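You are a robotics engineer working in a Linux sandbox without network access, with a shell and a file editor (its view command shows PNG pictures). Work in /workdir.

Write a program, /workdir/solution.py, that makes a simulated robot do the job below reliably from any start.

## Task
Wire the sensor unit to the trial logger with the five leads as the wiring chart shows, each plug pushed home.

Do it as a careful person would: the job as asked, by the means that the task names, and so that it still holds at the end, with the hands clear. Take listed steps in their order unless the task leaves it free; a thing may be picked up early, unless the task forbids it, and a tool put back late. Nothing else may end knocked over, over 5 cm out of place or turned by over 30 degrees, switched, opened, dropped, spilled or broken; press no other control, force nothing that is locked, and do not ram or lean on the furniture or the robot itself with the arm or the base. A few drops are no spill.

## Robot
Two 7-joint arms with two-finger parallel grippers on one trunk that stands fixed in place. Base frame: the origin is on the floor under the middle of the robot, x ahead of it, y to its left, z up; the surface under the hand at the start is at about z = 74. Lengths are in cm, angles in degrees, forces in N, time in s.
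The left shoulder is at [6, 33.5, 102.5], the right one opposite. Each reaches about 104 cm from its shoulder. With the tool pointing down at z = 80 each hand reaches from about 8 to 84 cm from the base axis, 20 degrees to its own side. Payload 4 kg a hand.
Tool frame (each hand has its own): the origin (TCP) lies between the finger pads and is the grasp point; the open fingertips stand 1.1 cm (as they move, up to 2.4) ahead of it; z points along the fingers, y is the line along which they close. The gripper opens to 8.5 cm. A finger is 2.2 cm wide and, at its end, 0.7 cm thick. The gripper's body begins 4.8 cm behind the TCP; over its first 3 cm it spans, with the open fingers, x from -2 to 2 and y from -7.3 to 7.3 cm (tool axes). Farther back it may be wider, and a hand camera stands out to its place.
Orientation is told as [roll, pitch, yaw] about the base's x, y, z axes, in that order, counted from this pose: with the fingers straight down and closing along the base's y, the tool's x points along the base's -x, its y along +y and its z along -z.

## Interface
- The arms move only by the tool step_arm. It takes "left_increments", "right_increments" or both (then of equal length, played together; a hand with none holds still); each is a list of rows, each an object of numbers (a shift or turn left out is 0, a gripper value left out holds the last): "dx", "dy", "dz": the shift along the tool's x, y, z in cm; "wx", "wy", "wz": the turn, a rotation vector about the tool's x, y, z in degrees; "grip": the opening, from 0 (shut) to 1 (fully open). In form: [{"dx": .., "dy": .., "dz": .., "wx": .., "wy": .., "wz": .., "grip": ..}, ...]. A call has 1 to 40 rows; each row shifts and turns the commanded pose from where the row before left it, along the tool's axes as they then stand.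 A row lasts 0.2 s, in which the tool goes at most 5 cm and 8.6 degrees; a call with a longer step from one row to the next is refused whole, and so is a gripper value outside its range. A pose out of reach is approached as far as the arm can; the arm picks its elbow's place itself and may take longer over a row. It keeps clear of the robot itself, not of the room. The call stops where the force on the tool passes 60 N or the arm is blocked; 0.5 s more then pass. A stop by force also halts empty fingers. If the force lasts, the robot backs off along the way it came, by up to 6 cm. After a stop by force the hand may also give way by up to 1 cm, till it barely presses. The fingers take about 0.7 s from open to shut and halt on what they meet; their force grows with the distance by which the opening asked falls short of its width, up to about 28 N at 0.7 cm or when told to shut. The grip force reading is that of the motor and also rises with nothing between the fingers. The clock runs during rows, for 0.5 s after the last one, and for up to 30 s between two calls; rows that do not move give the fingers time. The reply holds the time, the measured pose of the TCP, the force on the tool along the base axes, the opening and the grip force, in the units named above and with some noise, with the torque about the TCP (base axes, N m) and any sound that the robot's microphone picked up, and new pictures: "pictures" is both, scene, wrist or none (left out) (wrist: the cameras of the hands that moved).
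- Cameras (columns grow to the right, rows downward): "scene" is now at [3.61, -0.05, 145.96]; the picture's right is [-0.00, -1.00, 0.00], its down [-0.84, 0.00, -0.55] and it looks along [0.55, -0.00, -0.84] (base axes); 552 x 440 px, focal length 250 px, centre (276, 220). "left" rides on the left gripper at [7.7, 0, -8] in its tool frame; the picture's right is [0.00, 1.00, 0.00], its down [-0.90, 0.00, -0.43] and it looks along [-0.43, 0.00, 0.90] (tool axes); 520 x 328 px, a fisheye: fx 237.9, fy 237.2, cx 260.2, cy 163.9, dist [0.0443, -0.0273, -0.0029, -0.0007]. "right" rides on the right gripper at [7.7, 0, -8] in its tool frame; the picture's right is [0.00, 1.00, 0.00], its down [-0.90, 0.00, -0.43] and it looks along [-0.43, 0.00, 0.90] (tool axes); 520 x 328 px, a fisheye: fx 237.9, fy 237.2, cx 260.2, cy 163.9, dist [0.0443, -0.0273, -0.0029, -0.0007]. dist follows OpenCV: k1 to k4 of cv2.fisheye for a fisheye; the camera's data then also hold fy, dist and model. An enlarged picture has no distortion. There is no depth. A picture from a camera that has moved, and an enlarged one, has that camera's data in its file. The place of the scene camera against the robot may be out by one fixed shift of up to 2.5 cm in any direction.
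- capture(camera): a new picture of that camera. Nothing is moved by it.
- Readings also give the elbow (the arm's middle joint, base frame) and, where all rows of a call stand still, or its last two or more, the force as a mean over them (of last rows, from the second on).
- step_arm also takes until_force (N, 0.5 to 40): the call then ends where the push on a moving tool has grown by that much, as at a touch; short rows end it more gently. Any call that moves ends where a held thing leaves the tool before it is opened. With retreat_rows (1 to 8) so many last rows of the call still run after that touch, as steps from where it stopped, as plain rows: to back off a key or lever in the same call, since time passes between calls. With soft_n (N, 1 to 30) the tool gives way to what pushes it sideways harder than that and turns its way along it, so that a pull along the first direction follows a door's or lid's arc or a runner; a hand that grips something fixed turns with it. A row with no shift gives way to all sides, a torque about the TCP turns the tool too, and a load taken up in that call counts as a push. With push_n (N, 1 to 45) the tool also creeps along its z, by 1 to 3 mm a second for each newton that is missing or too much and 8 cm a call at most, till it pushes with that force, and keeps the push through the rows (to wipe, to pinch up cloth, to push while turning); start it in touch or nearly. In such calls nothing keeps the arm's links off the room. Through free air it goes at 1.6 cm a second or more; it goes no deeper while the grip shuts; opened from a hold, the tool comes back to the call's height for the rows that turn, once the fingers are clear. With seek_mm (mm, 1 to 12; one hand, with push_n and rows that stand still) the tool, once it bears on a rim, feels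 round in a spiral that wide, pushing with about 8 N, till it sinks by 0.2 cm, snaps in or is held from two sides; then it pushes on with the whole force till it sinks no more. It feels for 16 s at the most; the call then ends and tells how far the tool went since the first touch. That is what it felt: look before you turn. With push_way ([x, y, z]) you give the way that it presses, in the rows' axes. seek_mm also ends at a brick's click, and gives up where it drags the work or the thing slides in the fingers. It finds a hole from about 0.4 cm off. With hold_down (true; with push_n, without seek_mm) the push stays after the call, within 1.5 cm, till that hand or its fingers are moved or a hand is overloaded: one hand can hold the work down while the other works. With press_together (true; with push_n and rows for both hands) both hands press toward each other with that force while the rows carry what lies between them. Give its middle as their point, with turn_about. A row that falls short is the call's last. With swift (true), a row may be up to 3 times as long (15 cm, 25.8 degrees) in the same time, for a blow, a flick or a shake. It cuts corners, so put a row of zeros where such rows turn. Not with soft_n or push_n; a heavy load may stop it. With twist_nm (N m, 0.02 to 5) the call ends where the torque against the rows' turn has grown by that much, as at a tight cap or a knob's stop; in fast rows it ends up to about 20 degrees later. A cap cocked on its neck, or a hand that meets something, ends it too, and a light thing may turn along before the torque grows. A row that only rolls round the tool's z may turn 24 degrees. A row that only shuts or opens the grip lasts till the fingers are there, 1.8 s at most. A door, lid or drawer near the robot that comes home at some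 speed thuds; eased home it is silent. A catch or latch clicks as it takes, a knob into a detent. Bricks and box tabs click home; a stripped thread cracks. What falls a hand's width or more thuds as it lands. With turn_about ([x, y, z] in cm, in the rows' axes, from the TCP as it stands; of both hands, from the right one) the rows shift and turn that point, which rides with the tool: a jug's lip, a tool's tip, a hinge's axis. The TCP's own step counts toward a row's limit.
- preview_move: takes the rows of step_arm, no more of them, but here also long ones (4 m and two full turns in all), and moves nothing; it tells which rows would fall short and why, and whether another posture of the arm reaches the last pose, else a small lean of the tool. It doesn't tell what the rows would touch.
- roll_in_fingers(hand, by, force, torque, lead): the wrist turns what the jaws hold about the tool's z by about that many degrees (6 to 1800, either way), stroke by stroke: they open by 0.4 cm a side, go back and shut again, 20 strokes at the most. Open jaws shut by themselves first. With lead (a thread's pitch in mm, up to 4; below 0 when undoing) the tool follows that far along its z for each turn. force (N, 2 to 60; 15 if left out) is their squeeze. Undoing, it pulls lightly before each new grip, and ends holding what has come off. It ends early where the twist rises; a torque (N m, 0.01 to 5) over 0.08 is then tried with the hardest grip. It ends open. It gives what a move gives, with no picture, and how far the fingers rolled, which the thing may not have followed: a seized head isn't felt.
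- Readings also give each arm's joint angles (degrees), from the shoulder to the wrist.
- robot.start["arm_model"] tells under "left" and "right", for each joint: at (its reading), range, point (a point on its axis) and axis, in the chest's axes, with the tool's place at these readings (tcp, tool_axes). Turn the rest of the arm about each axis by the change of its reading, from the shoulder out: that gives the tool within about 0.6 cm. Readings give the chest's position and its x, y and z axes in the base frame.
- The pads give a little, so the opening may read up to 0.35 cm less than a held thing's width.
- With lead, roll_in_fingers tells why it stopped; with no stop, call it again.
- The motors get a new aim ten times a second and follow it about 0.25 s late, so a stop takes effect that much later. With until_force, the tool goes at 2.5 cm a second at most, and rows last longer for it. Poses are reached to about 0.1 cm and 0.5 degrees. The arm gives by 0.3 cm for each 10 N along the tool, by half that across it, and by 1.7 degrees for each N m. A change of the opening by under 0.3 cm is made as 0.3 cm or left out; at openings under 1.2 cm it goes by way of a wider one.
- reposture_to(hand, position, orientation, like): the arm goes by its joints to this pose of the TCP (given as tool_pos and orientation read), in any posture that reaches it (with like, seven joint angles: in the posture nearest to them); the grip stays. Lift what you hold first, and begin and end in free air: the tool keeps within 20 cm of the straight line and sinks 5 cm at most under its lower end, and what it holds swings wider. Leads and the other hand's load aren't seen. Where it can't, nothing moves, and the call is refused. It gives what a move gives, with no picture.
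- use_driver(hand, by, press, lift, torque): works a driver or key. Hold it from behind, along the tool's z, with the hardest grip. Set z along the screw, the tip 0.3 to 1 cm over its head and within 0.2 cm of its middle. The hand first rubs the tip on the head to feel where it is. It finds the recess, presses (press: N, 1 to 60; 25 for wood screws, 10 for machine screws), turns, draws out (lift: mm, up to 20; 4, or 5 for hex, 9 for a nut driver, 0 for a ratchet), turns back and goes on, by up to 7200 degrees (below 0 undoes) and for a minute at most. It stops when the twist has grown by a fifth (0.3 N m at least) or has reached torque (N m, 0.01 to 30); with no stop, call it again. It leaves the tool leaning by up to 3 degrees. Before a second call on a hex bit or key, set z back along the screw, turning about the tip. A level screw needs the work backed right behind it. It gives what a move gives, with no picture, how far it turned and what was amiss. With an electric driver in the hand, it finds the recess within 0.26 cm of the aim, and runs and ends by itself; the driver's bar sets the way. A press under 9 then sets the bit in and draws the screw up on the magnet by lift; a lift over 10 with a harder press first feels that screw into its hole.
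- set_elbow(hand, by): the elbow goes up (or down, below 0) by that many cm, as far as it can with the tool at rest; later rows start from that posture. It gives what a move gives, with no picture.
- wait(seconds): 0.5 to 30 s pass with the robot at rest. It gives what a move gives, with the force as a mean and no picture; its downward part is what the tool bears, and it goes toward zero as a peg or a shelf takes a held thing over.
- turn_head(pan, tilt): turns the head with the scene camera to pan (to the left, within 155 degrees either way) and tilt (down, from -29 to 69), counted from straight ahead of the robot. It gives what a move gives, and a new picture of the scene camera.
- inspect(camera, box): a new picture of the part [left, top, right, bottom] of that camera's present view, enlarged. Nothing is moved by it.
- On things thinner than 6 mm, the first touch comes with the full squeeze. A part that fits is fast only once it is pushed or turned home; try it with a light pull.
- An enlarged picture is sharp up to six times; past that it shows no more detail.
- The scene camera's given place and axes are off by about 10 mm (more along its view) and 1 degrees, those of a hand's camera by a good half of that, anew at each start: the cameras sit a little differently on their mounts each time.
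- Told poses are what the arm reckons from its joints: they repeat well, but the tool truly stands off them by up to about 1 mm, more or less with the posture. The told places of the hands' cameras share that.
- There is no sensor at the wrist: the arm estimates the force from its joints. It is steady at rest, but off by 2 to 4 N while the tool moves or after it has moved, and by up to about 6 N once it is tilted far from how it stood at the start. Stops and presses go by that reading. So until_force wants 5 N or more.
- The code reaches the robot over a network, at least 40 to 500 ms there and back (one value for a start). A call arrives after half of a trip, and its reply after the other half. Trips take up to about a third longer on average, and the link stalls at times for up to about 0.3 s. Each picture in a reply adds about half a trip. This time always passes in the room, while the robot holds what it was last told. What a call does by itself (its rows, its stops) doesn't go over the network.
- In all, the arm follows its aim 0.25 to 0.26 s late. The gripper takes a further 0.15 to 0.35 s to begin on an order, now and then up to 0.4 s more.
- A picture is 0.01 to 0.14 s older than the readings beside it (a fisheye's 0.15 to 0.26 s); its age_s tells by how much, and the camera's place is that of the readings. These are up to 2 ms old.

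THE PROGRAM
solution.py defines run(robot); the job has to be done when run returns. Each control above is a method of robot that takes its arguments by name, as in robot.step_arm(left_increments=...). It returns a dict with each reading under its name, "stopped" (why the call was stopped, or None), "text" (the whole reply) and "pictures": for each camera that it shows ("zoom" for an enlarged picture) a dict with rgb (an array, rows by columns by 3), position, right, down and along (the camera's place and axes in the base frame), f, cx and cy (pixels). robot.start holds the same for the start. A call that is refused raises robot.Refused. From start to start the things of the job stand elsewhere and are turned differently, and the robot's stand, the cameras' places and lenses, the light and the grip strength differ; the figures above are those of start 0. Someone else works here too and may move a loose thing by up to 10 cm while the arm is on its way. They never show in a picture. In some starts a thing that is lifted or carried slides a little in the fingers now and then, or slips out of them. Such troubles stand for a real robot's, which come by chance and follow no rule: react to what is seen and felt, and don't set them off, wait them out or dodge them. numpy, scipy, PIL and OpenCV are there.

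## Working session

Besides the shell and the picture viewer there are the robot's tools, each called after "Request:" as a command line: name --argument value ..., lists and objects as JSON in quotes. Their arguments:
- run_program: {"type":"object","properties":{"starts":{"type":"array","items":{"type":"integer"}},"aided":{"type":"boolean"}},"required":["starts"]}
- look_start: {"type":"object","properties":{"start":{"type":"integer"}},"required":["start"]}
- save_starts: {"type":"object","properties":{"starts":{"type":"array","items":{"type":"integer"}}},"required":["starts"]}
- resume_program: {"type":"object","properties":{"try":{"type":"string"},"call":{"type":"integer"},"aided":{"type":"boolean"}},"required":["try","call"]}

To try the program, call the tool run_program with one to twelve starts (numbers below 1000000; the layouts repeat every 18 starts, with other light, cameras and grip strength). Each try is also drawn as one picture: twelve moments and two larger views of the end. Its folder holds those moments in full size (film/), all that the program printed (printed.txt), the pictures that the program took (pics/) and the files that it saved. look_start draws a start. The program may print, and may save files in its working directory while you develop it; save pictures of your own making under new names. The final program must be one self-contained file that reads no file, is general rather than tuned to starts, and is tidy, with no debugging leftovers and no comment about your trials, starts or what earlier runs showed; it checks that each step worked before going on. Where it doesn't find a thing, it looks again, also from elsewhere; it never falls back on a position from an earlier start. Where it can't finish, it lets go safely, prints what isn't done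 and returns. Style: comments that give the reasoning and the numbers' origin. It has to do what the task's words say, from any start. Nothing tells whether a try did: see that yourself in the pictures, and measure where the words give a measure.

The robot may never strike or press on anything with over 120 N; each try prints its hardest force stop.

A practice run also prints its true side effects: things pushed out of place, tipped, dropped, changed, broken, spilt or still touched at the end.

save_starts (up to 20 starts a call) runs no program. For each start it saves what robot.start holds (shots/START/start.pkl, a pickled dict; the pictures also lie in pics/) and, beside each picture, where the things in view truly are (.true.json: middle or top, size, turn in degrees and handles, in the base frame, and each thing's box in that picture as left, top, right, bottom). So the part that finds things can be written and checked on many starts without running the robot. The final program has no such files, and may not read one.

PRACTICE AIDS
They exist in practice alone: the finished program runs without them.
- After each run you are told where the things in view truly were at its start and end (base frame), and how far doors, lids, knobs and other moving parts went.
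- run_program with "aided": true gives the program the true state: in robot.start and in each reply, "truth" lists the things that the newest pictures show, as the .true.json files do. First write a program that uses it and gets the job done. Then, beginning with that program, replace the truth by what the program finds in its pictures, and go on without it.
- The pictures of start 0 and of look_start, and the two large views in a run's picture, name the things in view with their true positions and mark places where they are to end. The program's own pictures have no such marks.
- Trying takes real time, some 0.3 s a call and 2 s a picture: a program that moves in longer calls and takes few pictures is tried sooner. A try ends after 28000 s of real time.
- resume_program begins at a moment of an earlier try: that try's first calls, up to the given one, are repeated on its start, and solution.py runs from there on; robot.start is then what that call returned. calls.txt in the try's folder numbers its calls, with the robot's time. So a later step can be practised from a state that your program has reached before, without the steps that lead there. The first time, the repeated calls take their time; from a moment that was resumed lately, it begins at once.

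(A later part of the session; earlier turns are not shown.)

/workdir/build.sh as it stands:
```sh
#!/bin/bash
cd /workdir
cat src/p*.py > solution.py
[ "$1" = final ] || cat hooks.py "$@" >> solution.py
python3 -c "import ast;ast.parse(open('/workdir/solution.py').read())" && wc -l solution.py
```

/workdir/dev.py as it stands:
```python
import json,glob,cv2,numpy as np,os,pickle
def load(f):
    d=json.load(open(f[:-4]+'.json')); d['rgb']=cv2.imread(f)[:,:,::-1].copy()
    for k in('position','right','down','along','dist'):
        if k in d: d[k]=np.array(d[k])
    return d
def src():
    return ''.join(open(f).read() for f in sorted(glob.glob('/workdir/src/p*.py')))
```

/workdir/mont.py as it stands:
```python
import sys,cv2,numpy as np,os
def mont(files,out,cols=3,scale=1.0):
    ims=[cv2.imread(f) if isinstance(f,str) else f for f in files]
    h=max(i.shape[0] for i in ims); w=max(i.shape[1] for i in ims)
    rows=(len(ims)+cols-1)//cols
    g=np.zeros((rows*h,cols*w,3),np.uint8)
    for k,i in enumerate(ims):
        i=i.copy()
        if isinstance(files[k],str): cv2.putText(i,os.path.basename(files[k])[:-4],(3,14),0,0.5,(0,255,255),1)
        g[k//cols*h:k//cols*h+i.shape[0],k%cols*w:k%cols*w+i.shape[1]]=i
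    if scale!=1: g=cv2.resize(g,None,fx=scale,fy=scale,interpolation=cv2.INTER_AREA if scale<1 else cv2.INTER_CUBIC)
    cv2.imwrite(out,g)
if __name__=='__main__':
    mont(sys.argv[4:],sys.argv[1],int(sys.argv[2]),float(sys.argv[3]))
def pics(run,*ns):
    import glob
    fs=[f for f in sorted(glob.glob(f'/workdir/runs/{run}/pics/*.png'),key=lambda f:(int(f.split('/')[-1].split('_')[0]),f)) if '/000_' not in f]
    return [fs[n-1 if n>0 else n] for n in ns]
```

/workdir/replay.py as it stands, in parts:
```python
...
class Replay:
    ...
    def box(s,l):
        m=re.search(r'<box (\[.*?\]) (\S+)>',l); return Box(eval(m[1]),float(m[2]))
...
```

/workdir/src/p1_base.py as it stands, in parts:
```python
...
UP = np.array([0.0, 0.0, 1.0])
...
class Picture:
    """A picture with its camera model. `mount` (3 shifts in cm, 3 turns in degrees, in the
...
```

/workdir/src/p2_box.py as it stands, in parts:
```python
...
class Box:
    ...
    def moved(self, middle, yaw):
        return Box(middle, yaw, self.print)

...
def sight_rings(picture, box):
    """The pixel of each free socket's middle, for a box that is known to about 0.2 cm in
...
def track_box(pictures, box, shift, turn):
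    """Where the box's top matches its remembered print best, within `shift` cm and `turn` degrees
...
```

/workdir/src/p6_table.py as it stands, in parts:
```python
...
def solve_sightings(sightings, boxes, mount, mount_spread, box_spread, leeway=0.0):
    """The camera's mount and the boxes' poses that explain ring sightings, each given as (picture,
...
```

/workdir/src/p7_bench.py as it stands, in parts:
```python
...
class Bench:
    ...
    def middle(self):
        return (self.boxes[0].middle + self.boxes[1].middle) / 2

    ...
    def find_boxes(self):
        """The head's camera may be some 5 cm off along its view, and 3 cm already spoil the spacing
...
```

```bash
cd /workdir && cat src/p1_base.py src/p5_arm.py
```

```text
"""Wires the sensor unit to the trial logger with five leads, as the wiring chart shows.

1. The head finds the two boxes by their rows of sockets. Each hand then looks at one box from
   several sides, which fixes both the sockets and the cameras' true places: a socket takes a
   pin from only 0.2 cm off, while the cameras' places are told to about 1 cm.
2. The chart is read by matching its words with the labels on the boxes.
3. Plug by plug: a hand takes it off the table, turns it upright, measures how it sits in the
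   fingers, feels it into its socket, pushes it home and checks that by sound and by its height.
   A plug that lies awkwardly is first laid anew, and a cord under a box is first freed.
4. After every step, whether it worked or not, the arms clear the view and the head looks anew.
   What is done next follows from that picture. At the end all plugs are measured once more.

Lengths are in cm, angles in degrees and forces in N. Costs have no unit and only rank choices.
"""
import copy
import itertools
from collections import Counter, namedtuple
from contextlib import suppress

import cv2
import numpy as np
from scipy.optimize import least_squares, linear_sum_assignment
from scipy.sparse import csr_matrix
from scipy.sparse.csgraph import dijkstra
from scipy.spatial.transform import Rotation

# ---------------------------------------------------------------------------
# The parts' sizes in cm, measured in enlarged hand-camera pictures.
# ---------------------------------------------------------------------------
TABLE_GUESS = 74.0                       # from the robot's data sheet; refined from the sockets
BOX_HALF_LENGTH, BOX_HALF_WIDTH, BOX_HEIGHT = 11.0, 5.0, 4.8
PITCH, RING_RADIUS, HOLE_RADIUS = 4.0, 1.02, 0.4
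BARREL_RADIUS, BARREL_LENGTH = 0.7, 3.2
PIN_RADIUS, PIN_LENGTH, TIP_RADIUS = 0.3, 3.0, 0.15
SLEEVE_RADIUS, SLEEVE_LENGTH = 0.4, 1.0   # the black cone between barrel and cord
CORD_RADIUS, CORD_LENGTH = 0.18, 43.0
COLOURS = ("red", "blue", "yellow", "green", "white")

UP = np.array([0.0, 0.0, 1.0])
SIDE = {"left": 1, "right": -1}


class Trouble(Exception):
    """A step did not work; the caller looks again and tries anew."""


# ---------------------------------------------------------------------------
# Geometry
# ---------------------------------------------------------------------------
def unit(v):
    v = np.asarray(v, float)
    return v / np.maximum(np.linalg.norm(v, axis=-1, keepdims=True), 1e-9)


def wrap(degrees):
    return (degrees + 180.0) % 360.0 - 180.0


def heading(azimuth, elevation=0.0):
    """Unit vector(s) at that angle from the base's x axis and above the horizontal."""
    a, e = np.broadcast_arrays(np.radians(azimuth), np.radians(elevation))
    return np.stack([np.cos(a) * np.cos(e), np.sin(a) * np.cos(e), np.sin(e)], -1)


def azimuth_of(v):
    return float(np.degrees(np.arctan2(v[1], v[0])))


def elevation_of(v):
    return float(np.degrees(np.arctan2(v[2], np.hypot(v[0], v[1]))))


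def distance_to_segment(points, a, b):
    t = np.clip((points - a) @ (b - a) / max((b - a) @ (b - a), 1e-9), 0, 1)
    return np.linalg.norm(points - a - t[..., None] * (b - a), axis=-1)


# ---------------------------------------------------------------------------
# Pictures
# ---------------------------------------------------------------------------
class Picture:
    """A picture with its camera model. `mount` (3 shifts in cm, 3 turns in degrees, in the
    camera's own axes) corrects the told place of the camera."""

    def __init__(self, data, mount):
        self.rgb = np.asarray(data["rgb"], np.float32)
        self.focal = np.array([data["f"], data.get("fy", data["f"])])
        self.centre = np.array([data["cx"], data["cy"]]) - 0.5   # told from the pixels' corner
        self.fisheye = data.get("dist")
        self.told = np.asarray(data["position"], float), unit([data["right"], data["down"], data["along"]])
        self.position, self.axes = self.corrected(mount)

    def corrected(self, mount):
        position, axes = self.told
        return position + mount[:3] @ axes, Rotation.from_rotvec(mount[3:], degrees=True).as_matrix() @ axes

    def remounted(self, mount):
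        other = copy.copy(self)
        other.position, other.axes = self.corrected(mount)
        return other

    def project(self, points):
        c = (np.asarray(points) - self.position) @ self.axes.T
        if self.fisheye is None:
            return self.centre + self.focal * c[..., :2] / np.maximum(c[..., 2:], 1e-3)
        r = np.maximum(np.linalg.norm(c[..., :2], axis=-1, keepdims=True), 1e-9)
        t = np.minimum(np.arctan2(r, c[..., 2:]), 1.4)
        bent = t * (1 + sum(k * t ** (2 * i + 2) for i, k in enumerate(self.fisheye)))
        return self.centre + self.focal * c[..., :2] * bent / r

    def rays(self, pixels):
        """Directions through the pixels of an enlarged picture."""
        return unit((pixels - self.centre) / self.focal @ self.axes[:2] + self.axes[2])

    def inside(self, pixels, margin=1.0):
        size = np.array(self.rgb.shape[1::-1])
        return np.all((pixels >= margin) & (pixels <= size - 1 - margin), -1)

    def sample(self, pixels, image=None):
        """Colours at an array of pixels of shape (rows, columns, 2)."""
        return cv2.remap(self.rgb if image is None else image, pixels.astype(np.float32), None,
                         cv2.INTER_LINEAR, borderMode=cv2.BORDER_REPLICATE)


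class Plan:
    """A level grid at some height, on which pictures are redrawn true to scale. Its columns
    run along `yaw` and its rows a quarter turn to the right of that, as seen from above."""

    def __init__(self, middle, yaw, half_size, step):
        self.step, self.yaw = step, yaw
        self.directions = np.array([heading(yaw), heading(yaw - 90)])
        self.half = np.round(np.array(half_size) / step).astype(int)
        self.middle = np.array(middle, float)
        columns, rows = (np.arange(-n, n + 1) for n in self.half)
        self.points = self.place(np.stack(np.meshgrid(columns, rows), -1) + self.half)

    def place(self, cells):
        return self.middle + (np.asarray(cells) - self.half) * self.step @ self.directions

    def cell(self, points):
        return (np.asarray(points) - self.middle) @ self.directions.T / self.step + self.half

    def draw(self, pictures):
        """The colours on the grid, and where any of the pictures shows it."""
        rgb = np.zeros(self.points.shape, np.float32)
        seen = np.zeros(self.points.shape[:2], bool)
        for picture in pictures:
            pixels = picture.project(self.points)
            new = picture.inside(pixels) & ~seen
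            rgb[new] = picture.sample(pixels)[new]
            seen |= new
        return rgb, seen


def blur(image, sigma):
    return cv2.GaussianBlur(image, (0, 0), sigma)


def peak_offset(before, at, after):
    """Where the top of a parabola through three samples lies, from the middle one."""
    return np.clip(0.5 * (before - after) / np.minimum(before - 2 * at + after, -1e-9), -0.5, 0.5)


def evolve(merit, spread, members=240, generations=45):
    """The best parameters within about `spread` of zero, by differential evolution."""
    random = np.random.default_rng(0)
    flock = random.normal(size=(members, len(spread))) * spread * np.linspace(0, 1.3, members)[:, None] ** 0.5
    scores = merit(flock)
    for _ in range(generations):
        a, b, c = flock[random.integers(members, size=(3, members))]
        leaders = flock[np.argsort(-scores)[random.integers(members // 4, size=members)]]
        trials = np.where(random.random(flock.shape) < 0.6, (a + leaders) / 2 + 0.6 * (b - c), flock)
        new = merit(trials)
        flock[new > scores] = trials[new > scores]
        scores = np.maximum(scores, new)
    return flock[scores.argmax()]


def edge_strength(picture, pixels, normals, reach, paler):
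    """How sharply the colour changes along each normal, up to `reach` pixels either way."""
    line = pixels[:, None] + np.arange(-reach - 1, reach + 2)[:, None] * normals[:, None]
    beside = (normals[:, ::-1] * [1, -1])[:, None]
    profile = sum(picture.sample(line + k * beside) for k in (-1.5, -0.5, 0.5, 1.5)) / 4   # quiets the grain
    change = (profile[:, :-2] - profile[:, 2:]) / np.sqrt(profile[:, 1:-1].mean(2, keepdims=True) + 20)
    strength = np.maximum(change[..., 1:].mean(2) * 1.7, 0) if paler else np.linalg.norm(change, axis=2)
    return cv2.GaussianBlur(strength.astype(np.float32), (5, 1), 0.9) * picture.inside(line[:, 1:-1])


def fit_outline(pictures, outline, spread, paler=False):
    """Fits a model's outline to the edges in the pictures.

    outline(parameters, eye) gives points on the outline and its direction at each; `paler`
    says that its left side is the paler one. The parameters lie within about `spread` of zero.
    Returns them and, for each picture, which of the outline's points lie on an edge.
    """
    spread = np.asarray(spread, float)
    x = np.zeros(len(spread))                      # in units of the spread
    for width in (1.0, 0.4, 0.12):
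        views, slopes = [], []
        for picture in pictures:
            points, directions = outline(x * spread, picture.position)
            pixels = picture.project(points)
            normals = unit(picture.project(points + 0.01 * directions) - pixels)[:, ::-1] * [-1, 1]
            views.append((picture, pixels, normals))
            # How far each point moves across its edge as each parameter changes.
            moved = [picture.project(outline((x + d) * spread, picture.position)[0]) for d in 1e-3 * np.eye(len(x))]
            slopes.append(np.stack([((m - pixels) * normals).sum(1) / 1e-3 for m in moved], 1))
        slope = np.vstack(slopes)
        reach = int(np.clip(2.5 * width * np.linalg.norm(slope, axis=1).max(), 6, 90))
        strength = np.vstack([edge_strength(*view, reach, paler) for view in views])
        rows = np.arange(len(strength))
        # Strong edges count little more than weak ones, or print behind would outweigh the outline.
        edges = np.zeros_like(strength)
        inner = strength[:, 1:-1]
        edges[:, 1:-1] = np.tanh(inner / 2) * ((inner >= strength[:, :-2]) & (inner > strength[:, 2:]) & (inner > 0.4))
        tolerance = max(1.2, reach / 22)
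        offsets = np.arange(2 * reach + 1)
        nearness = np.exp(-0.5 * ((offsets[:, None] - offsets) / tolerance) ** 2)
        merit = (edges[:, :, None] * nearness).max(1)

        def score(steps):
            at = np.clip(np.round(steps @ slope.T).astype(int) + reach, 0, 2 * reach)
            return merit[rows, at].sum(1) - 0.5 * ((x + steps) ** 2).sum(1)

        step = evolve(score, np.full(len(x), width))
        # Polish: least squares on the nearest edges, with those that do not fit weighted down.
        for tolerance in (2.5, 2.0, 1.5, 1.5):
            expected = slope @ step + reach
            nearest = (np.exp(-0.5 * ((offsets - expected[:, None]) / tolerance) ** 2) * edges).argmax(1)
            nearest = np.clip(nearest, 1, 2 * reach - 1)
            error = nearest + peak_offset(*(strength[rows, nearest + k] for k in (-1, 0, 1))) - expected
            weight = edges[rows, nearest] * np.maximum(0, 1 - (error / (2 * tolerance)) ** 2) ** 2
            normal = slope.T @ (slope * weight[:, None]) + np.eye(len(x))
            step = step + np.linalg.solve(normal, slope.T @ (weight * error) - x - step)
        x = x + step
    return x * spread, (weight > 0.1).reshape(len(pictures), -1)


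# ---------------------------------------------------------------------------
# The arms. A pose is [x, y, z, turn, lean]: `turn` is the azimuth of the camera's side of the
# hand, and `lean` tilts the fingers from straight down toward that side. They always close level.
# ---------------------------------------------------------------------------
FULL_OPENING = 8.5
FINGER_END, FINGER_HALF_WIDTH = 2.35, 1.1          # tool z and x of the nearly shut fingers' corners
CAMERA, CAMERA_AXIS = np.array([7.7, 0.0, -8.0]), np.array([-0.43, 0.0, 0.90])
# Beside the table and out of the head's view. With the elbow outward and the wrist bent this way,
# the joints are mid-range at both the table and the sockets. The two arms' angles are the same.
REST_POSE, REST_JOINTS = np.array([42.0, 54.0, 102.0, 115.0, 28.0]), np.array([-46, 28, -50, 93, -135, -86, 48])


def tool_axes(turn, lean):
    x, z = heading(turn, lean), heading(turn, lean - 90)
    return np.stack([x, np.cross(z, x), z], 1)


def pose_with(tool_point, place, turn, lean):
    """The pose that brings a point of the tool frame to a place."""
    return np.r_[place - tool_axes(turn, lean) @ tool_point, turn, lean]


def shifted(pose, shift):
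    return pose + np.r_[shift, 0, 0]


def viewing_pose(place, turn, lean, distance):
    return pose_with(CAMERA + distance * CAMERA_AXIS, place, turn, lean)


def hand_shape(opening, fine=True):
    """Points on the hand in the tool frame. Pads, linkage, body, wrist and camera are taken as
    tapering blocks: middle x, half x, z and half y at one end, z and half y at the other."""
    w = opening / 2
    blocks = ((0, 1.1, FINGER_END, w + 0.7, 1.2, w + 0.7), (0, 1.1, 1.2, w + 1.8, -1.7, w + 3.0),
              (0, 1.3, -1.7, w + 3.0, -6.4, 6.4 + w / 4), (0, 2.0, -4.8, 4.0, -8.0, 6.0),
              (0, 4.0, -8.0, 4.0, -14.0, 4.0), (8.3, 1.4, -7.8, 1.4, -10.6, 1.4),
              (4.0, 3.5, -13.0, 4.5, -18.0, 4.5), (0, 5.5, -20.0, 5.5, -36.0, 5.5))
    grid = ((-1, 0, 1), np.linspace(-1, 1, 5), np.linspace(0, 1, 4)) if fine else ((-1, 1), (-1, 1), (0, 1))
    u, v, t = np.array(list(itertools.product(*grid))).T
    return np.vstack([np.c_[x + half_x * u, v * (y0 + t * (y1 - y0)), z0 + t * (z1 - z0)]
                      for x, half_x, z0, y0, z1, y1 in blocks])


def hand_at(pose, opening):
    return pose[:3] + hand_shape(opening) @ tool_axes(*pose[3:]).T


def between(start, goal, stride, swing):
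    """Poses from after `start` to `goal`, at most `stride` cm and `swing` degrees apart."""
    change = goal - start
    count = max(np.linalg.norm(change[:3]) / stride, np.linalg.norm(change[3:]) / swing, 1)
    return np.linspace(start, goal, int(np.ceil(count)) + 1)[1:]


class Linkage:
    """The arm's kinematics, for many postures (rows of seven joint angles) at once. The robot
    picks its own elbow along rows and can run into a joint's end on long ways, so postures are
    chosen here, and long ways are gone by the joints."""

    def __init__(self, model, chest):
        self.zero, self.limits = np.array(model["at"]), np.array(model["range"])
        self.points, self.axes = np.array(model["point"]) + chest, unit(model["axis"])
        self.tcp, self.tool = np.array(model["tcp"]) + chest, np.array(model["tool_axes"]).T

    def forward(self, postures):
        """The tool's place and axes, and the joints' places and axes."""
        turn, shift = np.tile(np.eye(3), (len(postures), 1, 1)), np.zeros((len(postures), 3))
        points, axes = [], []
        for point, axis, angles in zip(self.points, self.axes, np.radians(postures - self.zero).T):
            points.append(turn @ point + shift)
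            axes.append(turn @ axis)
            turn = turn @ Rotation.from_rotvec(angles[:, None] * axis).as_matrix()
            shift = points[-1] - turn @ point
        return turn @ self.tcp + shift, turn @ self.tool, np.stack(points, 1), np.stack(axes, 1)

    def solve(self, postures, pose, rounds):
        """The nearest postures with the tool at a pose, and which of them got there."""
        goal = tool_axes(*pose[3:])
        for _ in range(rounds):
            tcp, tool, points, axes = self.forward(postures)
            # 30 cm, the hand's length, count as much as one radian.
            error = np.c_[(pose[:3] - tcp) / 30, Rotation.from_matrix(goal @ tool.transpose(0, 2, 1)).as_rotvec()]
            slopes = np.concatenate([np.cross(axes, tcp[:, None] - points) / 30, axes], 2)
            step = slopes @ np.linalg.solve(slopes.transpose(0, 2, 1) @ slopes + 1e-3 * np.eye(6), error[..., None])
            postures = postures + np.degrees(step[..., 0] / np.maximum(np.abs(step).max(1) / 0.6, 1))
        return postures, np.abs(error).max(1) < 0.01

    def strain(self, postures):
        """A cost for being near a joint's end, a stretched wrist or shoulder (where small moves
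        of the tool swing the whole arm), the head, or the cords on the table."""
        room = np.minimum(postures - self.limits[:, 0], self.limits[:, 1] - postures)
        room[:, 3] = np.minimum(room[:, 3] - 8, 2.5 * (self.limits[3, 1] - postures[:, 3]))
        elbow = self.forward(postures)[2][:, 3]
        room = np.c_[room, 2 * (np.hypot(elbow[:, 0], elbow[:, 1]) - 25), elbow[:, 2] - 95].min(1)
        stretch = np.maximum(0, 25 - np.abs(postures[:, [1, 5]])).sum(1)
        flipped = postures[:, 1] < 0
        return np.where(room < 4, np.inf, np.maximum(0, 30 - room) ** 2 / 10 + stretch + 30 * flipped)

    def postures(self, way):
        """Postures at the first pose from which rows can lead through the others, with their cost."""
        seeds = np.random.default_rng(0).uniform([-120, 5, -120, 30, -180, -110, -180],
                                                 [120, 100, 120, 140, 180, 110, 180], (160, 7))
        starts, there = self.solve(seeds, way[0], 22)
        starts = wrap(starts)[there & np.isfinite(self.strain(wrap(starts)))]
        if len(starts) == 0:
            return starts, np.zeros(0)
        postures, cost = starts, self.strain(starts)
        for pose in np.vstack([between(a, b, 5, 8) for a, b in itertools.pairwise(way)]):
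            postures, there = self.solve(postures, pose, 4)
            cost = np.where(there, np.maximum(cost, self.strain(postures)), np.inf)
        kept = []
        for k in np.argsort(cost)[:np.isfinite(cost).sum()]:
            if all(np.abs(starts[k] - starts[other]).max() > 15 for other in kept):
                kept.append(k)
        return starts[kept], cost[kept]


class Arm:
    def __init__(self, robot, hand):
        self.robot, self.hand, self.side = robot, hand, SIDE[hand]
        self.rest_pose = REST_POSE * [1, self.side, 1, self.side, 1]
        self.linkage = Linkage(robot.start["arm_model"][hand], robot.start["chest position"])
        self.mount = np.zeros(6)
        self.reply = robot.start
        self.stops = []                            # where a swing met something; later ones keep away

    def read(self, name):
        return np.array(self.reply[f"{self.hand}_{name}"])

    @property
    def posture(self):
        return self.read("joint angles")

    @property
    def axes(self):
        return Rotation.from_euler("xyz", self.read("orientation"), degrees=True).as_matrix() * [-1, 1, -1]

    @property
    def pose(self):
        axes = self.axes
        lean = np.degrees(np.arctan2(axes[2, 0], -axes[2, 2]))
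        return np.r_[self.read("tool_pos"), azimuth_of(axes[:, 1]) + 90, lean]

    def in_room(self, plug):
        """A plug that is given in the tool frame, in the base frame."""
        return Plug(plug.colour, self.read("tool_pos") + self.axes @ plug.middle, self.axes @ plug.axis)

    def in_tool(self, plug):
        return Plug(plug.colour, (plug.middle - self.read("tool_pos")) @ self.axes, plug.axis @ self.axes)

    def play(self, rows, **options):
        self.reply = self.robot.step_arm(**{f"{self.hand}_increments": rows}, **options)

    def follow(self, frames, opening=None, **options):
        """Goes by rows through (place, axes) pairs; returns whether the arm was stopped on the way."""
        rows = []
        for (place, axes), (new_place, new_axes) in itertools.pairwise([(self.read("tool_pos"), self.axes), *frames]):
            step = np.r_[(new_place - place) @ axes, Rotation.from_matrix(axes.T @ new_axes).as_rotvec(degrees=True)]
            rows.append(dict(zip(("dx", "dy", "dz", "wx", "wy", "wz"), step.tolist())))
        if opening is not None:
            rows[0]["grip"] = opening / FULL_OPENING
        for done in range(0, len(rows), 40):       # a call takes 40 rows
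            self.play(rows[done:done + 40], **options)
            if self.reply["stopped"]:
                return True
        return False

    def move(self, *way, stride=4.0, **options):
        """Goes straight through the poses; returns whether the arm was stopped on the way."""
        poses = [self.pose]
        askew = Rotation.from_matrix(tool_axes(*poses[0][3:]).T @ self.axes).as_rotvec()
        for goal in way:
            turn = poses[-1][3] + wrap(goal[3] - poses[-1][3])
            poses += list(between(poses[-1], np.r_[goal[:3], turn, goal[4]], stride, 6.0))
        # A swing that was cut short leaves the fingers out of level; that is undone by 2 degrees a row.
        count = int(np.degrees(np.linalg.norm(askew)) / 2)
        level = [(poses[0][:3], tool_axes(*poses[0][3:]) @ Rotation.from_rotvec(askew * k / (count + 1)).as_matrix())
                 for k in range(count, 0, -1)]
        return self.follow(level + [(pose[:3], tool_axes(*pose[3:])) for pose in poses[1:]], **options)

    def is_at(self, pose):
        return np.linalg.norm(self.pose[:3] - pose[:3]) < 1.2 and np.abs(wrap(self.pose - pose)[3:]).max() < 4

    def go(self, *way, **options):
        """A move through free air, which has to arrive."""
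        if self.move(*way, **options) or not self.is_at(way[-1]):
            raise Trouble(f"the {self.hand} arm did not get where it was sent")

    def reposture(self, place, axes, posture):
        """Returns whether the robot found a way."""
        angles = Rotation.from_matrix(axes * [-1, 1, -1]).as_euler("xyz", degrees=True)
        with suppress(self.robot.Refused):
            self.reply = self.robot.reposture_to(hand=self.hand, position=place.tolist(),
                                                 orientation=angles.tolist(), like=posture.tolist())
            return True
        return False

    def swing(self, postures, pose):
        """A long move by the joints, through the postures to the pose. It goes in legs on which the
        tool keeps near a straight line, as the robot would otherwise make detours of its own. A
        leg that the robot refuses is halved, or else gone by rows."""
        for posture in postures:
            path = np.linspace(self.posture, posture, 13)
            places, axes, _, _ = self.linkage.forward(path)
            if posture is postures[-1]:
                places[-1], axes[-1] = pose[:3], tool_axes(*pose[3:])
            here = 0
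            while here < 12:
                far = max(k for k in range(here + 1, 13)
                          if distance_to_segment(places[here:k + 1], places[here], places[k]).max() < 12
                          and places[here:k + 1, 2].min() > places[[here, k], 2].min() - 3)
                for goal in sorted({far, (here + far + 1) // 2}, reverse=True):
                    if self.reposture(places[goal], axes[goal], path[goal]):
                        break
                else:
                    count = int(np.abs(path[goal] - self.posture).sum() / 3) + 2
                    self.follow(zip(*self.linkage.forward(np.linspace(self.posture, path[goal], count))[:2]))
                if self.reply["stopped"]:
                    self.stops.append(self.read("tool_pos"))
                    raise Trouble(f"the {self.hand} arm was stopped on its way")
                here = goal
        if not self.is_at(pose):
            self.go(pose)

    def grip(self, opening):
        self.play([{"grip": opening / FULL_OPENING}])
        return float(self.read("width"))

    def picture(self, box=None):
        """A picture from the hand's camera, or an enlarged part. Its place is that of the latest
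        readings while the picture is a quarter second older, so the arm first comes to rest."""
        self.play([{}])
        if box is None:
            return Picture(self.robot.capture(camera=self.hand)["pictures"][self.hand], self.mount)
        return Picture(self.robot.inspect(camera=self.hand, box=box)["pictures"]["zoom"], self.mount)


class Head:
    def __init__(self, robot, pan, tilt):
        self.robot, self.mount = robot, np.zeros(6)
        self.whole = robot.turn_head(pan=pan, tilt=tilt)["pictures"]["scene"]

    def enlarge(self, points):
        """A new, enlarged picture that takes in all the points."""
        whole = Picture(self.whole, self.mount)
        pixels = whole.project(np.reshape(points, (-1, 3)))
        size = np.array(whole.rgb.shape[1::-1])
        half = size / 2 * np.clip((np.ptp(pixels, axis=0) / size).max(), 1 / 6, 1)
        middle = np.clip((pixels.min(0) + pixels.max(0)) / 2, half, size - half)
        box = [int(v) for v in np.r_[middle - half, middle + half]]
        return Picture(self.robot.inspect(camera="scene", box=box)["pictures"]["zoom"], self.mount)
```

View /workdir/v/a79435.png

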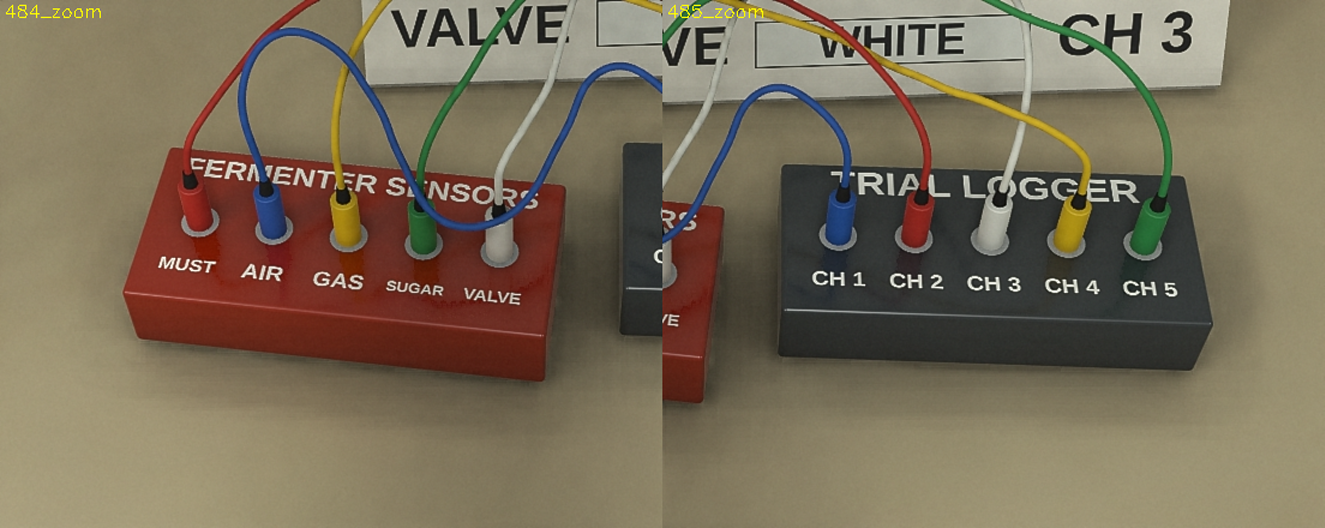

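View /workdir/v/a81566.png

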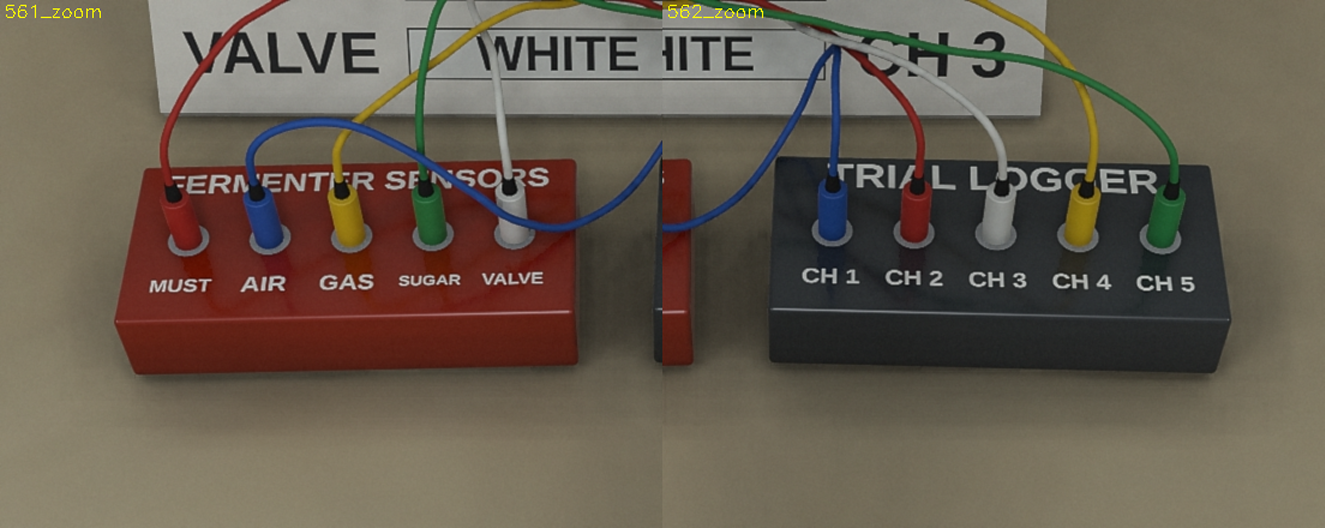

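View /workdir/v/a83697.png

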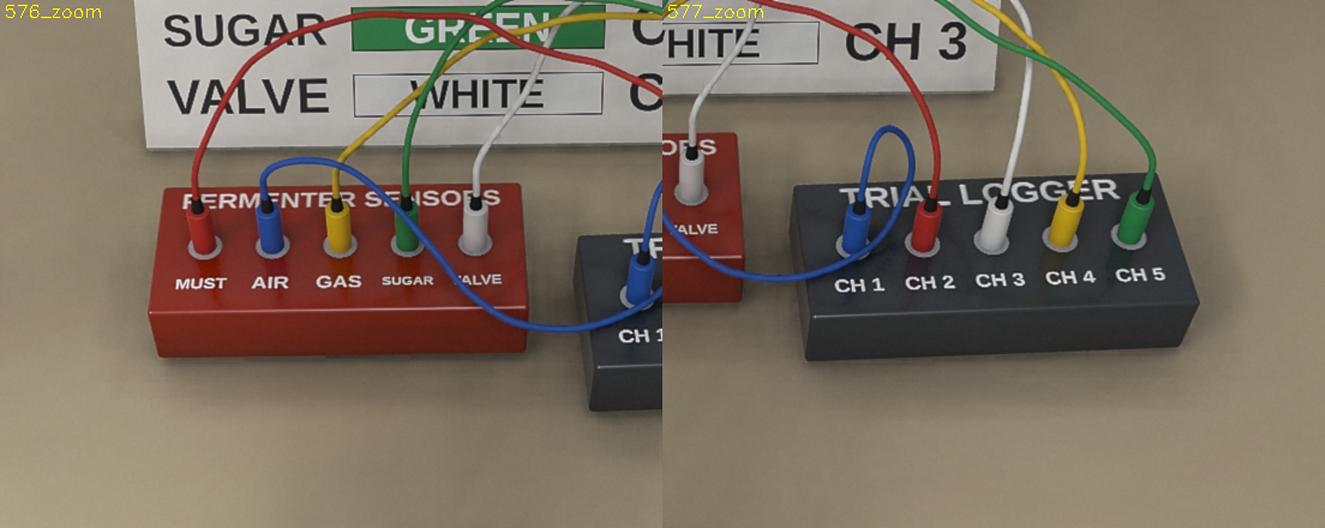

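```bash
cd /workdir && cat > t_cal3.py <<'EOF'
# offline replay of both hands' calibration from a run's pics
from replay import *
import sys,time
class H:
    def __init__(s,fs): s.fs=list(fs); s.mount=np.zeros(6)
    def enlarge(s,p): return Picture(load(s.fs.pop(0)),s.mount)
def cal(run,verbose=True):
    fs=[f for f in sorted(glob.glob(f'/workdir/runs/{run}/pics/*.png'),key=lambda f:(int(f.split('/')[-1].split('_')[0]),f)) if '/000_' not in f]
    b=Bench.__new__(Bench); b.height=74.0; b.head=H(fs[1:3]); b.find_boxes()
    if verbose: print(b.head.mount,[(x.middle.round(2),round(x.yaw,1)) for x in b.boxes])
    k=3; out={}
    for which,hand in enumerate(('left','right')):
        guess=box=b.boxes[which]; mount=np.zeros(6); sightings=[]
        while fs[k].endswith(hand+'.png'):
            f=fs[k]; k+=1
            picture=Picture(load(f),mount)
            seen, match = max((track_box([picture], box.moved(box.middle + rise * UP, box.yaw), 7, 4.5) for rise in np.arange(-2, 2.1, 0.5)), key=lambda result: result[1])
            new = [(picture, 0, index, pixel) for index, pixel in sight_rings(picture, seen)]
            if match > 0.4 and len(new) >= 3:
                sightings+=new
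                for leeway in (0,0.25):
                    mount,(box,),miss=solve_sightings(sightings, [guess], np.zeros(6), [0.6, 0.6, 0.9, 0.6, 0.6, 0.6], [3, 3, 0.2, 3],leeway)
                    if miss<0.4: break
            if verbose: print(f[-14:],seen.middle.round(2),round(seen.yaw,1),round(match,2),len(new),'|',mount.round(2),box.middle.round(2),round(box.yaw,1),round(miss,2),leeway)
        out[hand]=(mount,box,sightings,guess,miss,leeway)
    return fs,out
if __name__=='__main__':
    for run in sys.argv[1:]: print(run); cal(run)
EOF
python3 t_cal3.py 038_start78389 038_start80501; cat runs/038_start78389/printed.txt; head -c 1500 runs/038_start78389/calls.txt
```

```text
038_start78389
[0. 0. 0. 0. 0. 0.] [(array([63.81,  5.43, 78.76]), -88.5), (array([ 66.13, -19.63,  78.83]), -89.4)]
s/022_left.png [62.48  7.05 78.26] -88.3 0.9 5 | [ 0.08 -0.03 -0.78  0.04 -0.07 -0.01] [62.52  6.93 78.72] -88.2 0.03 0
s/026_left.png [63.47  7.57 79.22] -88.2 0.87 5 | [-0.18 -0.7  -0.74 -0.08 -0.1  -0.  ] [62.91  7.58 78.73] -88.2 0.04 0
s/030_left.png [63.06  7.58 78.73] -87.5 0.85 5 | [-0.11 -0.87 -0.89  0.51  0.08 -0.92] [62.91  7.57 78.89] -89.1 0.09 0
s/034_left.png [62.93  7.74 79.39] -89.0 0.91 5 | [-0.13 -0.94 -0.85  0.68  0.01 -0.93] [62.92  7.57 78.86] -89.1 0.09 0
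/041_right.png [ 64.73 -18.19  78.33] -89.9 0.84 5 | [-0.05 -0.07 -0.21  0.09  0.03  0.03] [ 64.81 -18.19  78.81] -90.2 0.08 0
/045_right.png [ 65.29 -18.17  78.31] -90.0 0.82 4 | [-0.26  0.38 -0.31  0.14  0.04  0.03] [ 65.03 -17.7   78.81] -90.2 0.08 0
/049_right.png [ 65.11 -17.67  78.31] -90.1 0.86 5 | [-0.28  0.46 -0.13  0.01 -0.1  -0.2 ] [ 64.99 -17.72  78.61] -90.5 0.13 0
/053_right.png [ 65.19 -17.75  78.61] -90.5 0.84 5 | [-0.27  0.5  -0.34 -0.07 -0.17  0.15] [ 64.93 -17.72  78.83] -90.2 0.34 0
038_start80501
[-0. -0. -2. -0. -0. -0.] [(array([56.2 , 22.9 , 78.83]), -95.1), (array([56.64, -3.3 , 78.84]), -88.1)]
s/022_left.png [56.55 23.26 77.83] -95.3 0.93 5 | [-0.01 -0.04 -0.7  -0.07  0.    0.01] [56.53 23.17 78.79] -95.3 0.05 0
s/026_left.png [56.39 22.67 78.79] -95.3 0.9 5 | [-0.56  0.03 -0.72  0.03  0.11  0.01] [55.94 23.05 78.8 ] -95.3 0.05 0
s/030_left.png [56.03 23.08 78.8 ] -95.3 0.92 5 | [-0.74  0.04 -0.77 -0.16 -0.27  0.01] [55.93 23.12 78.85] -95.4 0.05 0
s/034_left.png [55.9  23.15 78.85] -95.2 0.89 5 | [-0.78  0.07 -0.78 -0.24 -0.33 -0.03] [55.92 23.13 78.86] -95.4 0.06 0
/041_right.png [56.46 -3.35 78.34] -87.9 0.84 5 | [-0.   -0.02 -0.48  0.18  0.2  -0.03] [56.45 -3.26 78.81] -87.7 0.11 0
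/045_right.png [55.9  -2.64 78.31] -87.6 0.89 5 | [-0.32  0.34 -0.52  0.45  0.1  -0.17] [56.28 -2.75 78.81] -87.8 0.07 0
/049_right.png [56.31 -2.77 78.81] -87.8 0.86 5 | [-0.32  0.35 -0.59  0.47  0.07 -0.4 ] [56.26 -2.74 78.88] -88.1 0.06 0
/053_right.png [56.25 -2.69 78.38] -88.0 0.92 5 | [-0.31  0.27 -0.55  0.68  0.11 -0.46] [56.28 -2.75 78.84] -88.1 0.06 0
Not done: the red lead is not home in the trial logger.
Not done: the blue lead is not home in the trial logger.
Not done: the yellow lead is not home in the trial logger.
Not done: the green lead is not home in the trial logger.
Not done: the white lead is not home in the trial logger.
1 3.3 s step_arm
2 5.6 s step_arm
3 10.8 s reposture_to
4 17.1 s reposture_to
5 21.6 s reposture_to
6 23.7 s reposture_to
7 28.5 s reposture_to
8 30.0 s reposture_to
9 31.5 s turn_head
10 32.0 s inspect
11 39.7 s inspect
12 42.2 s step_arm
13 47.1 s reposture_to
14 48.2 s step_arm
15 48.5 s capture
16 54.9 s reposture_to
17 56.0 s step_arm
18 56.3 s capture
19 62.2 s reposture_to
20 63.3 s step_arm
21 63.6 s capture
22 73.5 s reposture_to
23 74.5 s step_arm
24 74.9 s capture
25 79.8 s reposture_to
26 80.8 s step_arm
27 85.8 s reposture_to
28 86.8 s step_arm
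29 87.2 s capture
30 92.5 s reposture_to
31 93.5 s step_arm
32 93.9 s capture
33 100.4 s reposture_to
34 101.5 s step_arm
35 101.8 s capture
36 107.3 s reposture_to
37 108.3 s step_arm
38 108.7 s capture
39 110.4 s step_arm
40 117.2 s reposture_to
41 117.6 s inspect
42 118.1 s inspect
43 119.2 s inspect
44 119.8 s inspect
45 120.3 s inspect
46 121.9 s inspect
47 122.5 s inspect
48 135.7 s reposture_to
49 137.4 s step_arm
50 138.5 s step_arm
51 138.8 s capture
52 140.8 s step_arm
53 141.9 s step_arm
54 144.7 s step_arm
55 146.2 s step_arm
56 147.4 s step_arm
57 148.5 s step_arm
58 148.8 s inspect
59 150.6 s step_arm
60 153.6 s reposture_to
61 156.7 s reposture_to
62 157.8 s step_arm
63 158.1 s capture
64 160.5 s step_arm
65 161.5 s step_arm
66 161.9 s inspect
67 163.7 s step_arm
68 166.1 s step_arm
69 167.5 s step_arm
70 168.6 s step_arm
71 169.6 s step_arm
72 172.0 s step_arm
73 173.7 s step_arm
74 174.7 s step_arm
75 175.
```

```bash
cd /workdir && ./build.sh && ls shots | tr '\n' ' '
```

```text
2020 solution.py
0 1 10 11 12 13 14 15 16 17 2 3 4 5 51311 6 7 8 9 
```

Request:
run_program --starts '[78389,80501]'

```text
start 78389: the program ran to its end; ended at 981 s after 487 calls; force stops 0; side effects: none; picture: runs/039_start78389/film.png
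truly, at the start (base frame, cm): red lead middle [46.3, -2.2, 74.3]; red plug middle [47.0, 22.7, 74.7], turned 178.0 degrees; red plug middle [45.6, -27.0, 74.7], turned -1.0 degrees; blue lead middle [55.3, -5.4, 74.3]; blue plug middle [54.3, 19.5, 74.7], turned -178.0 degrees; blue plug middle [56.4, -30.3, 74.7], turned 3.0 degrees; yellow lead middle [35.2, -6.3, 74.3]; yellow plug middle [35.2, 18.6, 74.7], turned 180.0 degrees; yellow plug middle [35.3, -31.2, 74.7], turned 1.0 degrees; green lead middle [48.7, -11.6, 74.3]; green plug middle [48.2, 13.3, 74.7], turned -179.0 degrees; green plug middle [49.3, -36.5, 74.7], turned 2.0 degrees; white lead middle [40.2, -8.1, 74.3]; white plug middle [40.8, 16.8, 74.7], turned 178.0 degrees; white plug middle [39.6, -33.0, 74.7], turned -1.0 degrees; trial logger middle [65.0, -17.5, 76.4], turned -90.0 degrees
truly, at the end (base frame, cm): red lead middle [65.3, -1.2, 86.4]; red plug middle [62.8, 15.7, 79.4], turned 2.0 degrees; red plug middle [65.0, -13.5, 79.4], turned 135.0 degrees; blue lead middle [68.9, 3.7, 89.2]; blue plug middle [62.9, 11.7, 79.4], turned 35.0 degrees; blue plug middle [65.0, -9.5, 79.4], turned -175.0 degrees; yellow lead middle [69.7, -7.1, 87.1]; yellow plug middle [63.0, 7.7, 79.4], turned -8.0 degrees; yellow plug middle [65.0, -21.5, 79.4], turned -163.0 degrees; green lead middle [68.9, -11.0, 88.2]; green plug middle [63.0, 3.7, 79.4], turned 2.0 degrees; green plug middle [65.0, -25.5, 79.4], turned 139.0 degrees; white lead middle [70.5, -5.5, 88.0]; white plug middle [63.1, -0.3, 79.4], turned 46.0 degrees; white plug middle [65.0, -17.5, 79.4], turned -176.0 degrees

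start 80501: the program ran to its end; ended at 1109 s after 533 calls; force stops 0; side effects: none; picture: runs/039_start80501/film.png
truly, at the start (base frame, cm): red lead middle [36.1, 11.9, 74.3]; red plug middle [34.8, 36.7, 74.7], turned 4.0 degrees; red plug middle [36.1, -13.0, 74.7], turned 5.0 degrees; blue lead middle [45.0, 14.1, 74.3]; blue plug middle [44.5, 39.0, 74.7], turned -179.0 degrees; blue plug middle [45.5, -10.8, 74.7], turned 2.0 degrees; yellow lead middle [26.6, 3.1, 74.3]; yellow plug middle [27.1, 28.0, 74.7], turned 178.0 degrees; yellow plug middle [26.1, -21.8, 74.7], turned -1.0 degrees; green lead middle [48.3, 5.0, 74.3]; green plug middle [47.5, 29.9, 74.7], turned -179.0 degrees; green plug middle [49.1, -19.9, 74.7], turned 2.0 degrees; white lead middle [34.0, 0.7, 74.3]; white plug middle [34.2, 25.5, 74.7], turned 179.0 degrees; white plug middle [33.9, -24.2, 74.7], turned 0.0 degrees; trial logger middle [56.4, -2.8, 76.4], turned -88.0 degrees
truly, at the end (base frame, cm): red lead middle [57.7, 17.6, 85.0]; red plug middle [56.7, 31.1, 79.4], turned 47.0 degrees; red plug middle [56.2, 1.2, 79.4], turned 178.0 degrees; blue lead middle [56.4, 13.0, 83.3]; blue plug middle [56.4, 27.1, 79.4], turned -4.0 degrees; blue plug middle [56.1, 5.2, 79.4], turned 120.0 degrees; yellow lead middle [61.7, 9.6, 86.7]; yellow plug middle [56.0, 23.1, 79.4], turned 49.0 degrees; yellow plug middle [56.5, -6.8, 79.4], turned -168.0 degrees; green lead middle [59.7, 3.6, 89.3]; green plug middle [55.6, 19.2, 79.4], turned -11.0 degrees; green plug middle [56.6, -10.8, 79.4], turned 136.0 degrees; white lead middle [62.0, 9.4, 86.8]; white plug middle [55.3, 15.2, 79.4], turned -5.0 degrees; white plug middle [56.4,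 -2.8, 79.4], turned -175.0 degrees; sensor unit middle [56.0, 23.1, 76.4], turned -95.0 degrees
```

```bash
cd /workdir && python3 t_cal3.py 039_start78389; grep -n "measure_rise" runs/039_start78389/log.txt | awk '{printf "%s ", $NF}'; echo; sed -n '/calibrate_hand \[right/,/calibrate_head/p' runs/039_start78389/log.txt | cut -c1-220; for r in 038 039; do for n in 041 045 049 053; do python3 -c "
import json;d=json.load(open('runs/${r}_start78389/pics/${n}_right.json'));print(d['position'],d['along'],d.get('age_s'))"; done; done
```

```text
039_start78389
[0. 0. 0. 0. 0. 0.] [(array([63.82,  5.43, 78.76]), -88.5), (array([ 66.14, -19.64,  78.83]), -89.4)]
s/023_left.png [62.48  7.05 78.26] -88.2 0.9 5 | [ 0.08 -0.03 -0.74  0.03 -0.07 -0.01] [62.53  6.94 78.72] -88.2 0.03 0
s/027_left.png [63.49  7.54 79.22] -88.1 0.87 5 | [-0.16 -0.71 -0.71 -0.05 -0.08  0.01] [62.93  7.58 78.74] -88.2 0.04 0
s/031_left.png [63.06  7.57 78.74] -87.4 0.84 5 | [-0.14 -0.84 -0.87  0.41 -0.03 -0.84] [62.92  7.57 78.89] -89.0 0.07 0
s/035_left.png [62.94  7.75 79.39] -88.9 0.91 5 | [-0.17 -0.92 -0.84  0.59 -0.12 -0.82] [62.93  7.57 78.86] -89.0 0.07 0
/042_right.png [ 64.77 -18.2   78.33] -90.0 0.84 5 | [-0.05 -0.07 -0.22  0.08  0.03  0.03] [ 64.85 -18.2   78.82] -90.2 0.06 0
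/046_right.png [ 65.28 -18.16  78.32] -90.0 0.81 4 | [-0.21  0.34 -0.32  0.11  0.    0.03] [ 65.   -17.76  78.81] -90.2 0.11 0
/050_right.png [ 65.03 -17.64  78.31] -90.1 0.87 5 | [-0.38  0.35 -0.13  0.31 -0.39  0.11] [ 64.99 -17.7   78.61] -90.2 0.12 0
/054_right.png [ 65.12 -17.78  78.61] -89.9 0.84 5 | [-0.28  0.46 -0.34  0.03 -0.29  0.34] [ 64.92 -17.72  78.8 ] -90.0 0.33 0
-0.02 -0.04 -0.02 -0.01 -0.03 0.03 -0.00 -0.02 0.01 0.00 0.21 0.15 0.23 0.01 -0.08 -0.12 -0.08 -0.15 -0.11 0.16 0.10 0.09 0.16 0.03 
>> calibrate_hand [right 1]
   #28 repo t89.2 r [66.18,-13.76,92.53] o35.1,90.0 F[0.1,-0.6,0.2] w8.51/0.0 q[33,68,6,22,-154,-106,64] 
   #30 capture right pic8
  = solve_sightings [[-0.05,-0.07,-0.22,0.08,0.03,0.03] [<box [64.85, -18.2, 78.82] -90.2>] 0.06]
   #31 repo t95.9 r [61.7,-15.56,86.93] o30.2,139.9 F[-0.5,-0.2,-0.9] w8.51/0.0 q[21,43,-19,89,-126,-54,71] 
   #33 capture right pic9
  = solve_sightings [[-0.21,0.34,-0.32,0.11,0.0,0.03] [<box [65.0, -17.76, 78.81] -90.2>] 0.11]
   #34 repo t103.5 r [62.64,-19.2,90.43] o-5.1,30.1 F[2.9,1.9,0.0] w8.51/0.1 q[-10,48,-46,74,-144,-67,-7] 
   #36 capture right pic10
  = solve_sightings [[-0.38,0.35,-0.13,0.31,-0.39,0.11] [<box [64.99, -17.7, 78.61] -90.2>] 0.12]
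   #37 repo t110.1 r [61.49,-17.41,86.06] o-24.9,-4.8 F[1.2,0.6,2.0] w8.51/0.1 q[11,36,-16,101,-133,-29,-66] 
   #39 capture right pic11
  = solve_sightings [[-0.28,0.46,-0.34,0.03,-0.29,0.34] [<box [64.92, -17.72, 78.8] -90.0>] 0.33]
>> rest [right]
   #40 repo t119.0 r [41.96,-54.02,102.0] o28.0,64.8 F[1.9,0.9,1.1] w8.51/0.0 q[-44,28,-50,93,-135,-87,50] 
>> calibrate_head []
[66.13, -15.62, 103.48] [-0.0038, -0.165, -0.9863] 0.223
[63.65, -17.32, 97.78] [0.0626, -0.0502, -0.9968] 0.229
[55.32, -23.36, 97.7] [0.4402, 0.2552, -0.8608] 0.224
[51.14, -16.6, 90.05] [0.7678, -0.0661, -0.6373] 0.239Traceback (most recent call last):
  File "<string>", line 2, in <module>
    import json;d=json.load(open('runs/039_start78389/pics/041_right.json'));print(d['position'],d['along'],d.get('age_s'))
                            ~~~~^^^^^^^^^^^^^^^^^^^^^^^^^^^^^^^^^^^^^^^^^^^
FileNotFoundError: [Errno 2] No such file or directory: 'runs/039_start78389/pics/041_right.json'
Traceback (most recent call last):
  File "<string>", line 2, in <module>
    import json;d=json.load(open('runs/039_start78389/pics/045_right.json'));print(d['position'],d['along'],d.get('age_s'))
                            ~~~~^^^^^^^^^^^^^^^^^^^^^^^^^^^^^^^^^^^^^^^^^^^
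FileNotFoundError: [Errno 2] No such file or directory: 'runs/039_start78389/pics/045_right.json'
Traceback (most recent call last):
  File "<string>", line 2, in <module>
    import json;d=json.load(open('runs/039_start78389/pics/049_right.json'));print(d['position'],d['along'],d.get('age_s'))
                            ~~~~^^^^^^^^^^^^^^^^^^^^^^^^^^^^^^^^^^^^^^^^^^^
FileNotFoundError: [Errno 2] No such file or directory: 'runs/039_start78389/pics/049_right.json'
Traceback (most recent call last):
  File "<string>", line 2, in <module>
    import json;d=json.load(open('runs/039_start78389/pics/053_right.json'));print(d['position'],d['along'],d.get('age_s'))
                            ~~~~^^^^^^^^^^^^^^^^^^^^^^^^^^^^^^^^^^^^^^^^^^^
FileNotFoundError: [Errno 2] No such file or directory: 'runs/039_start78389/pics/053_right.json'
```

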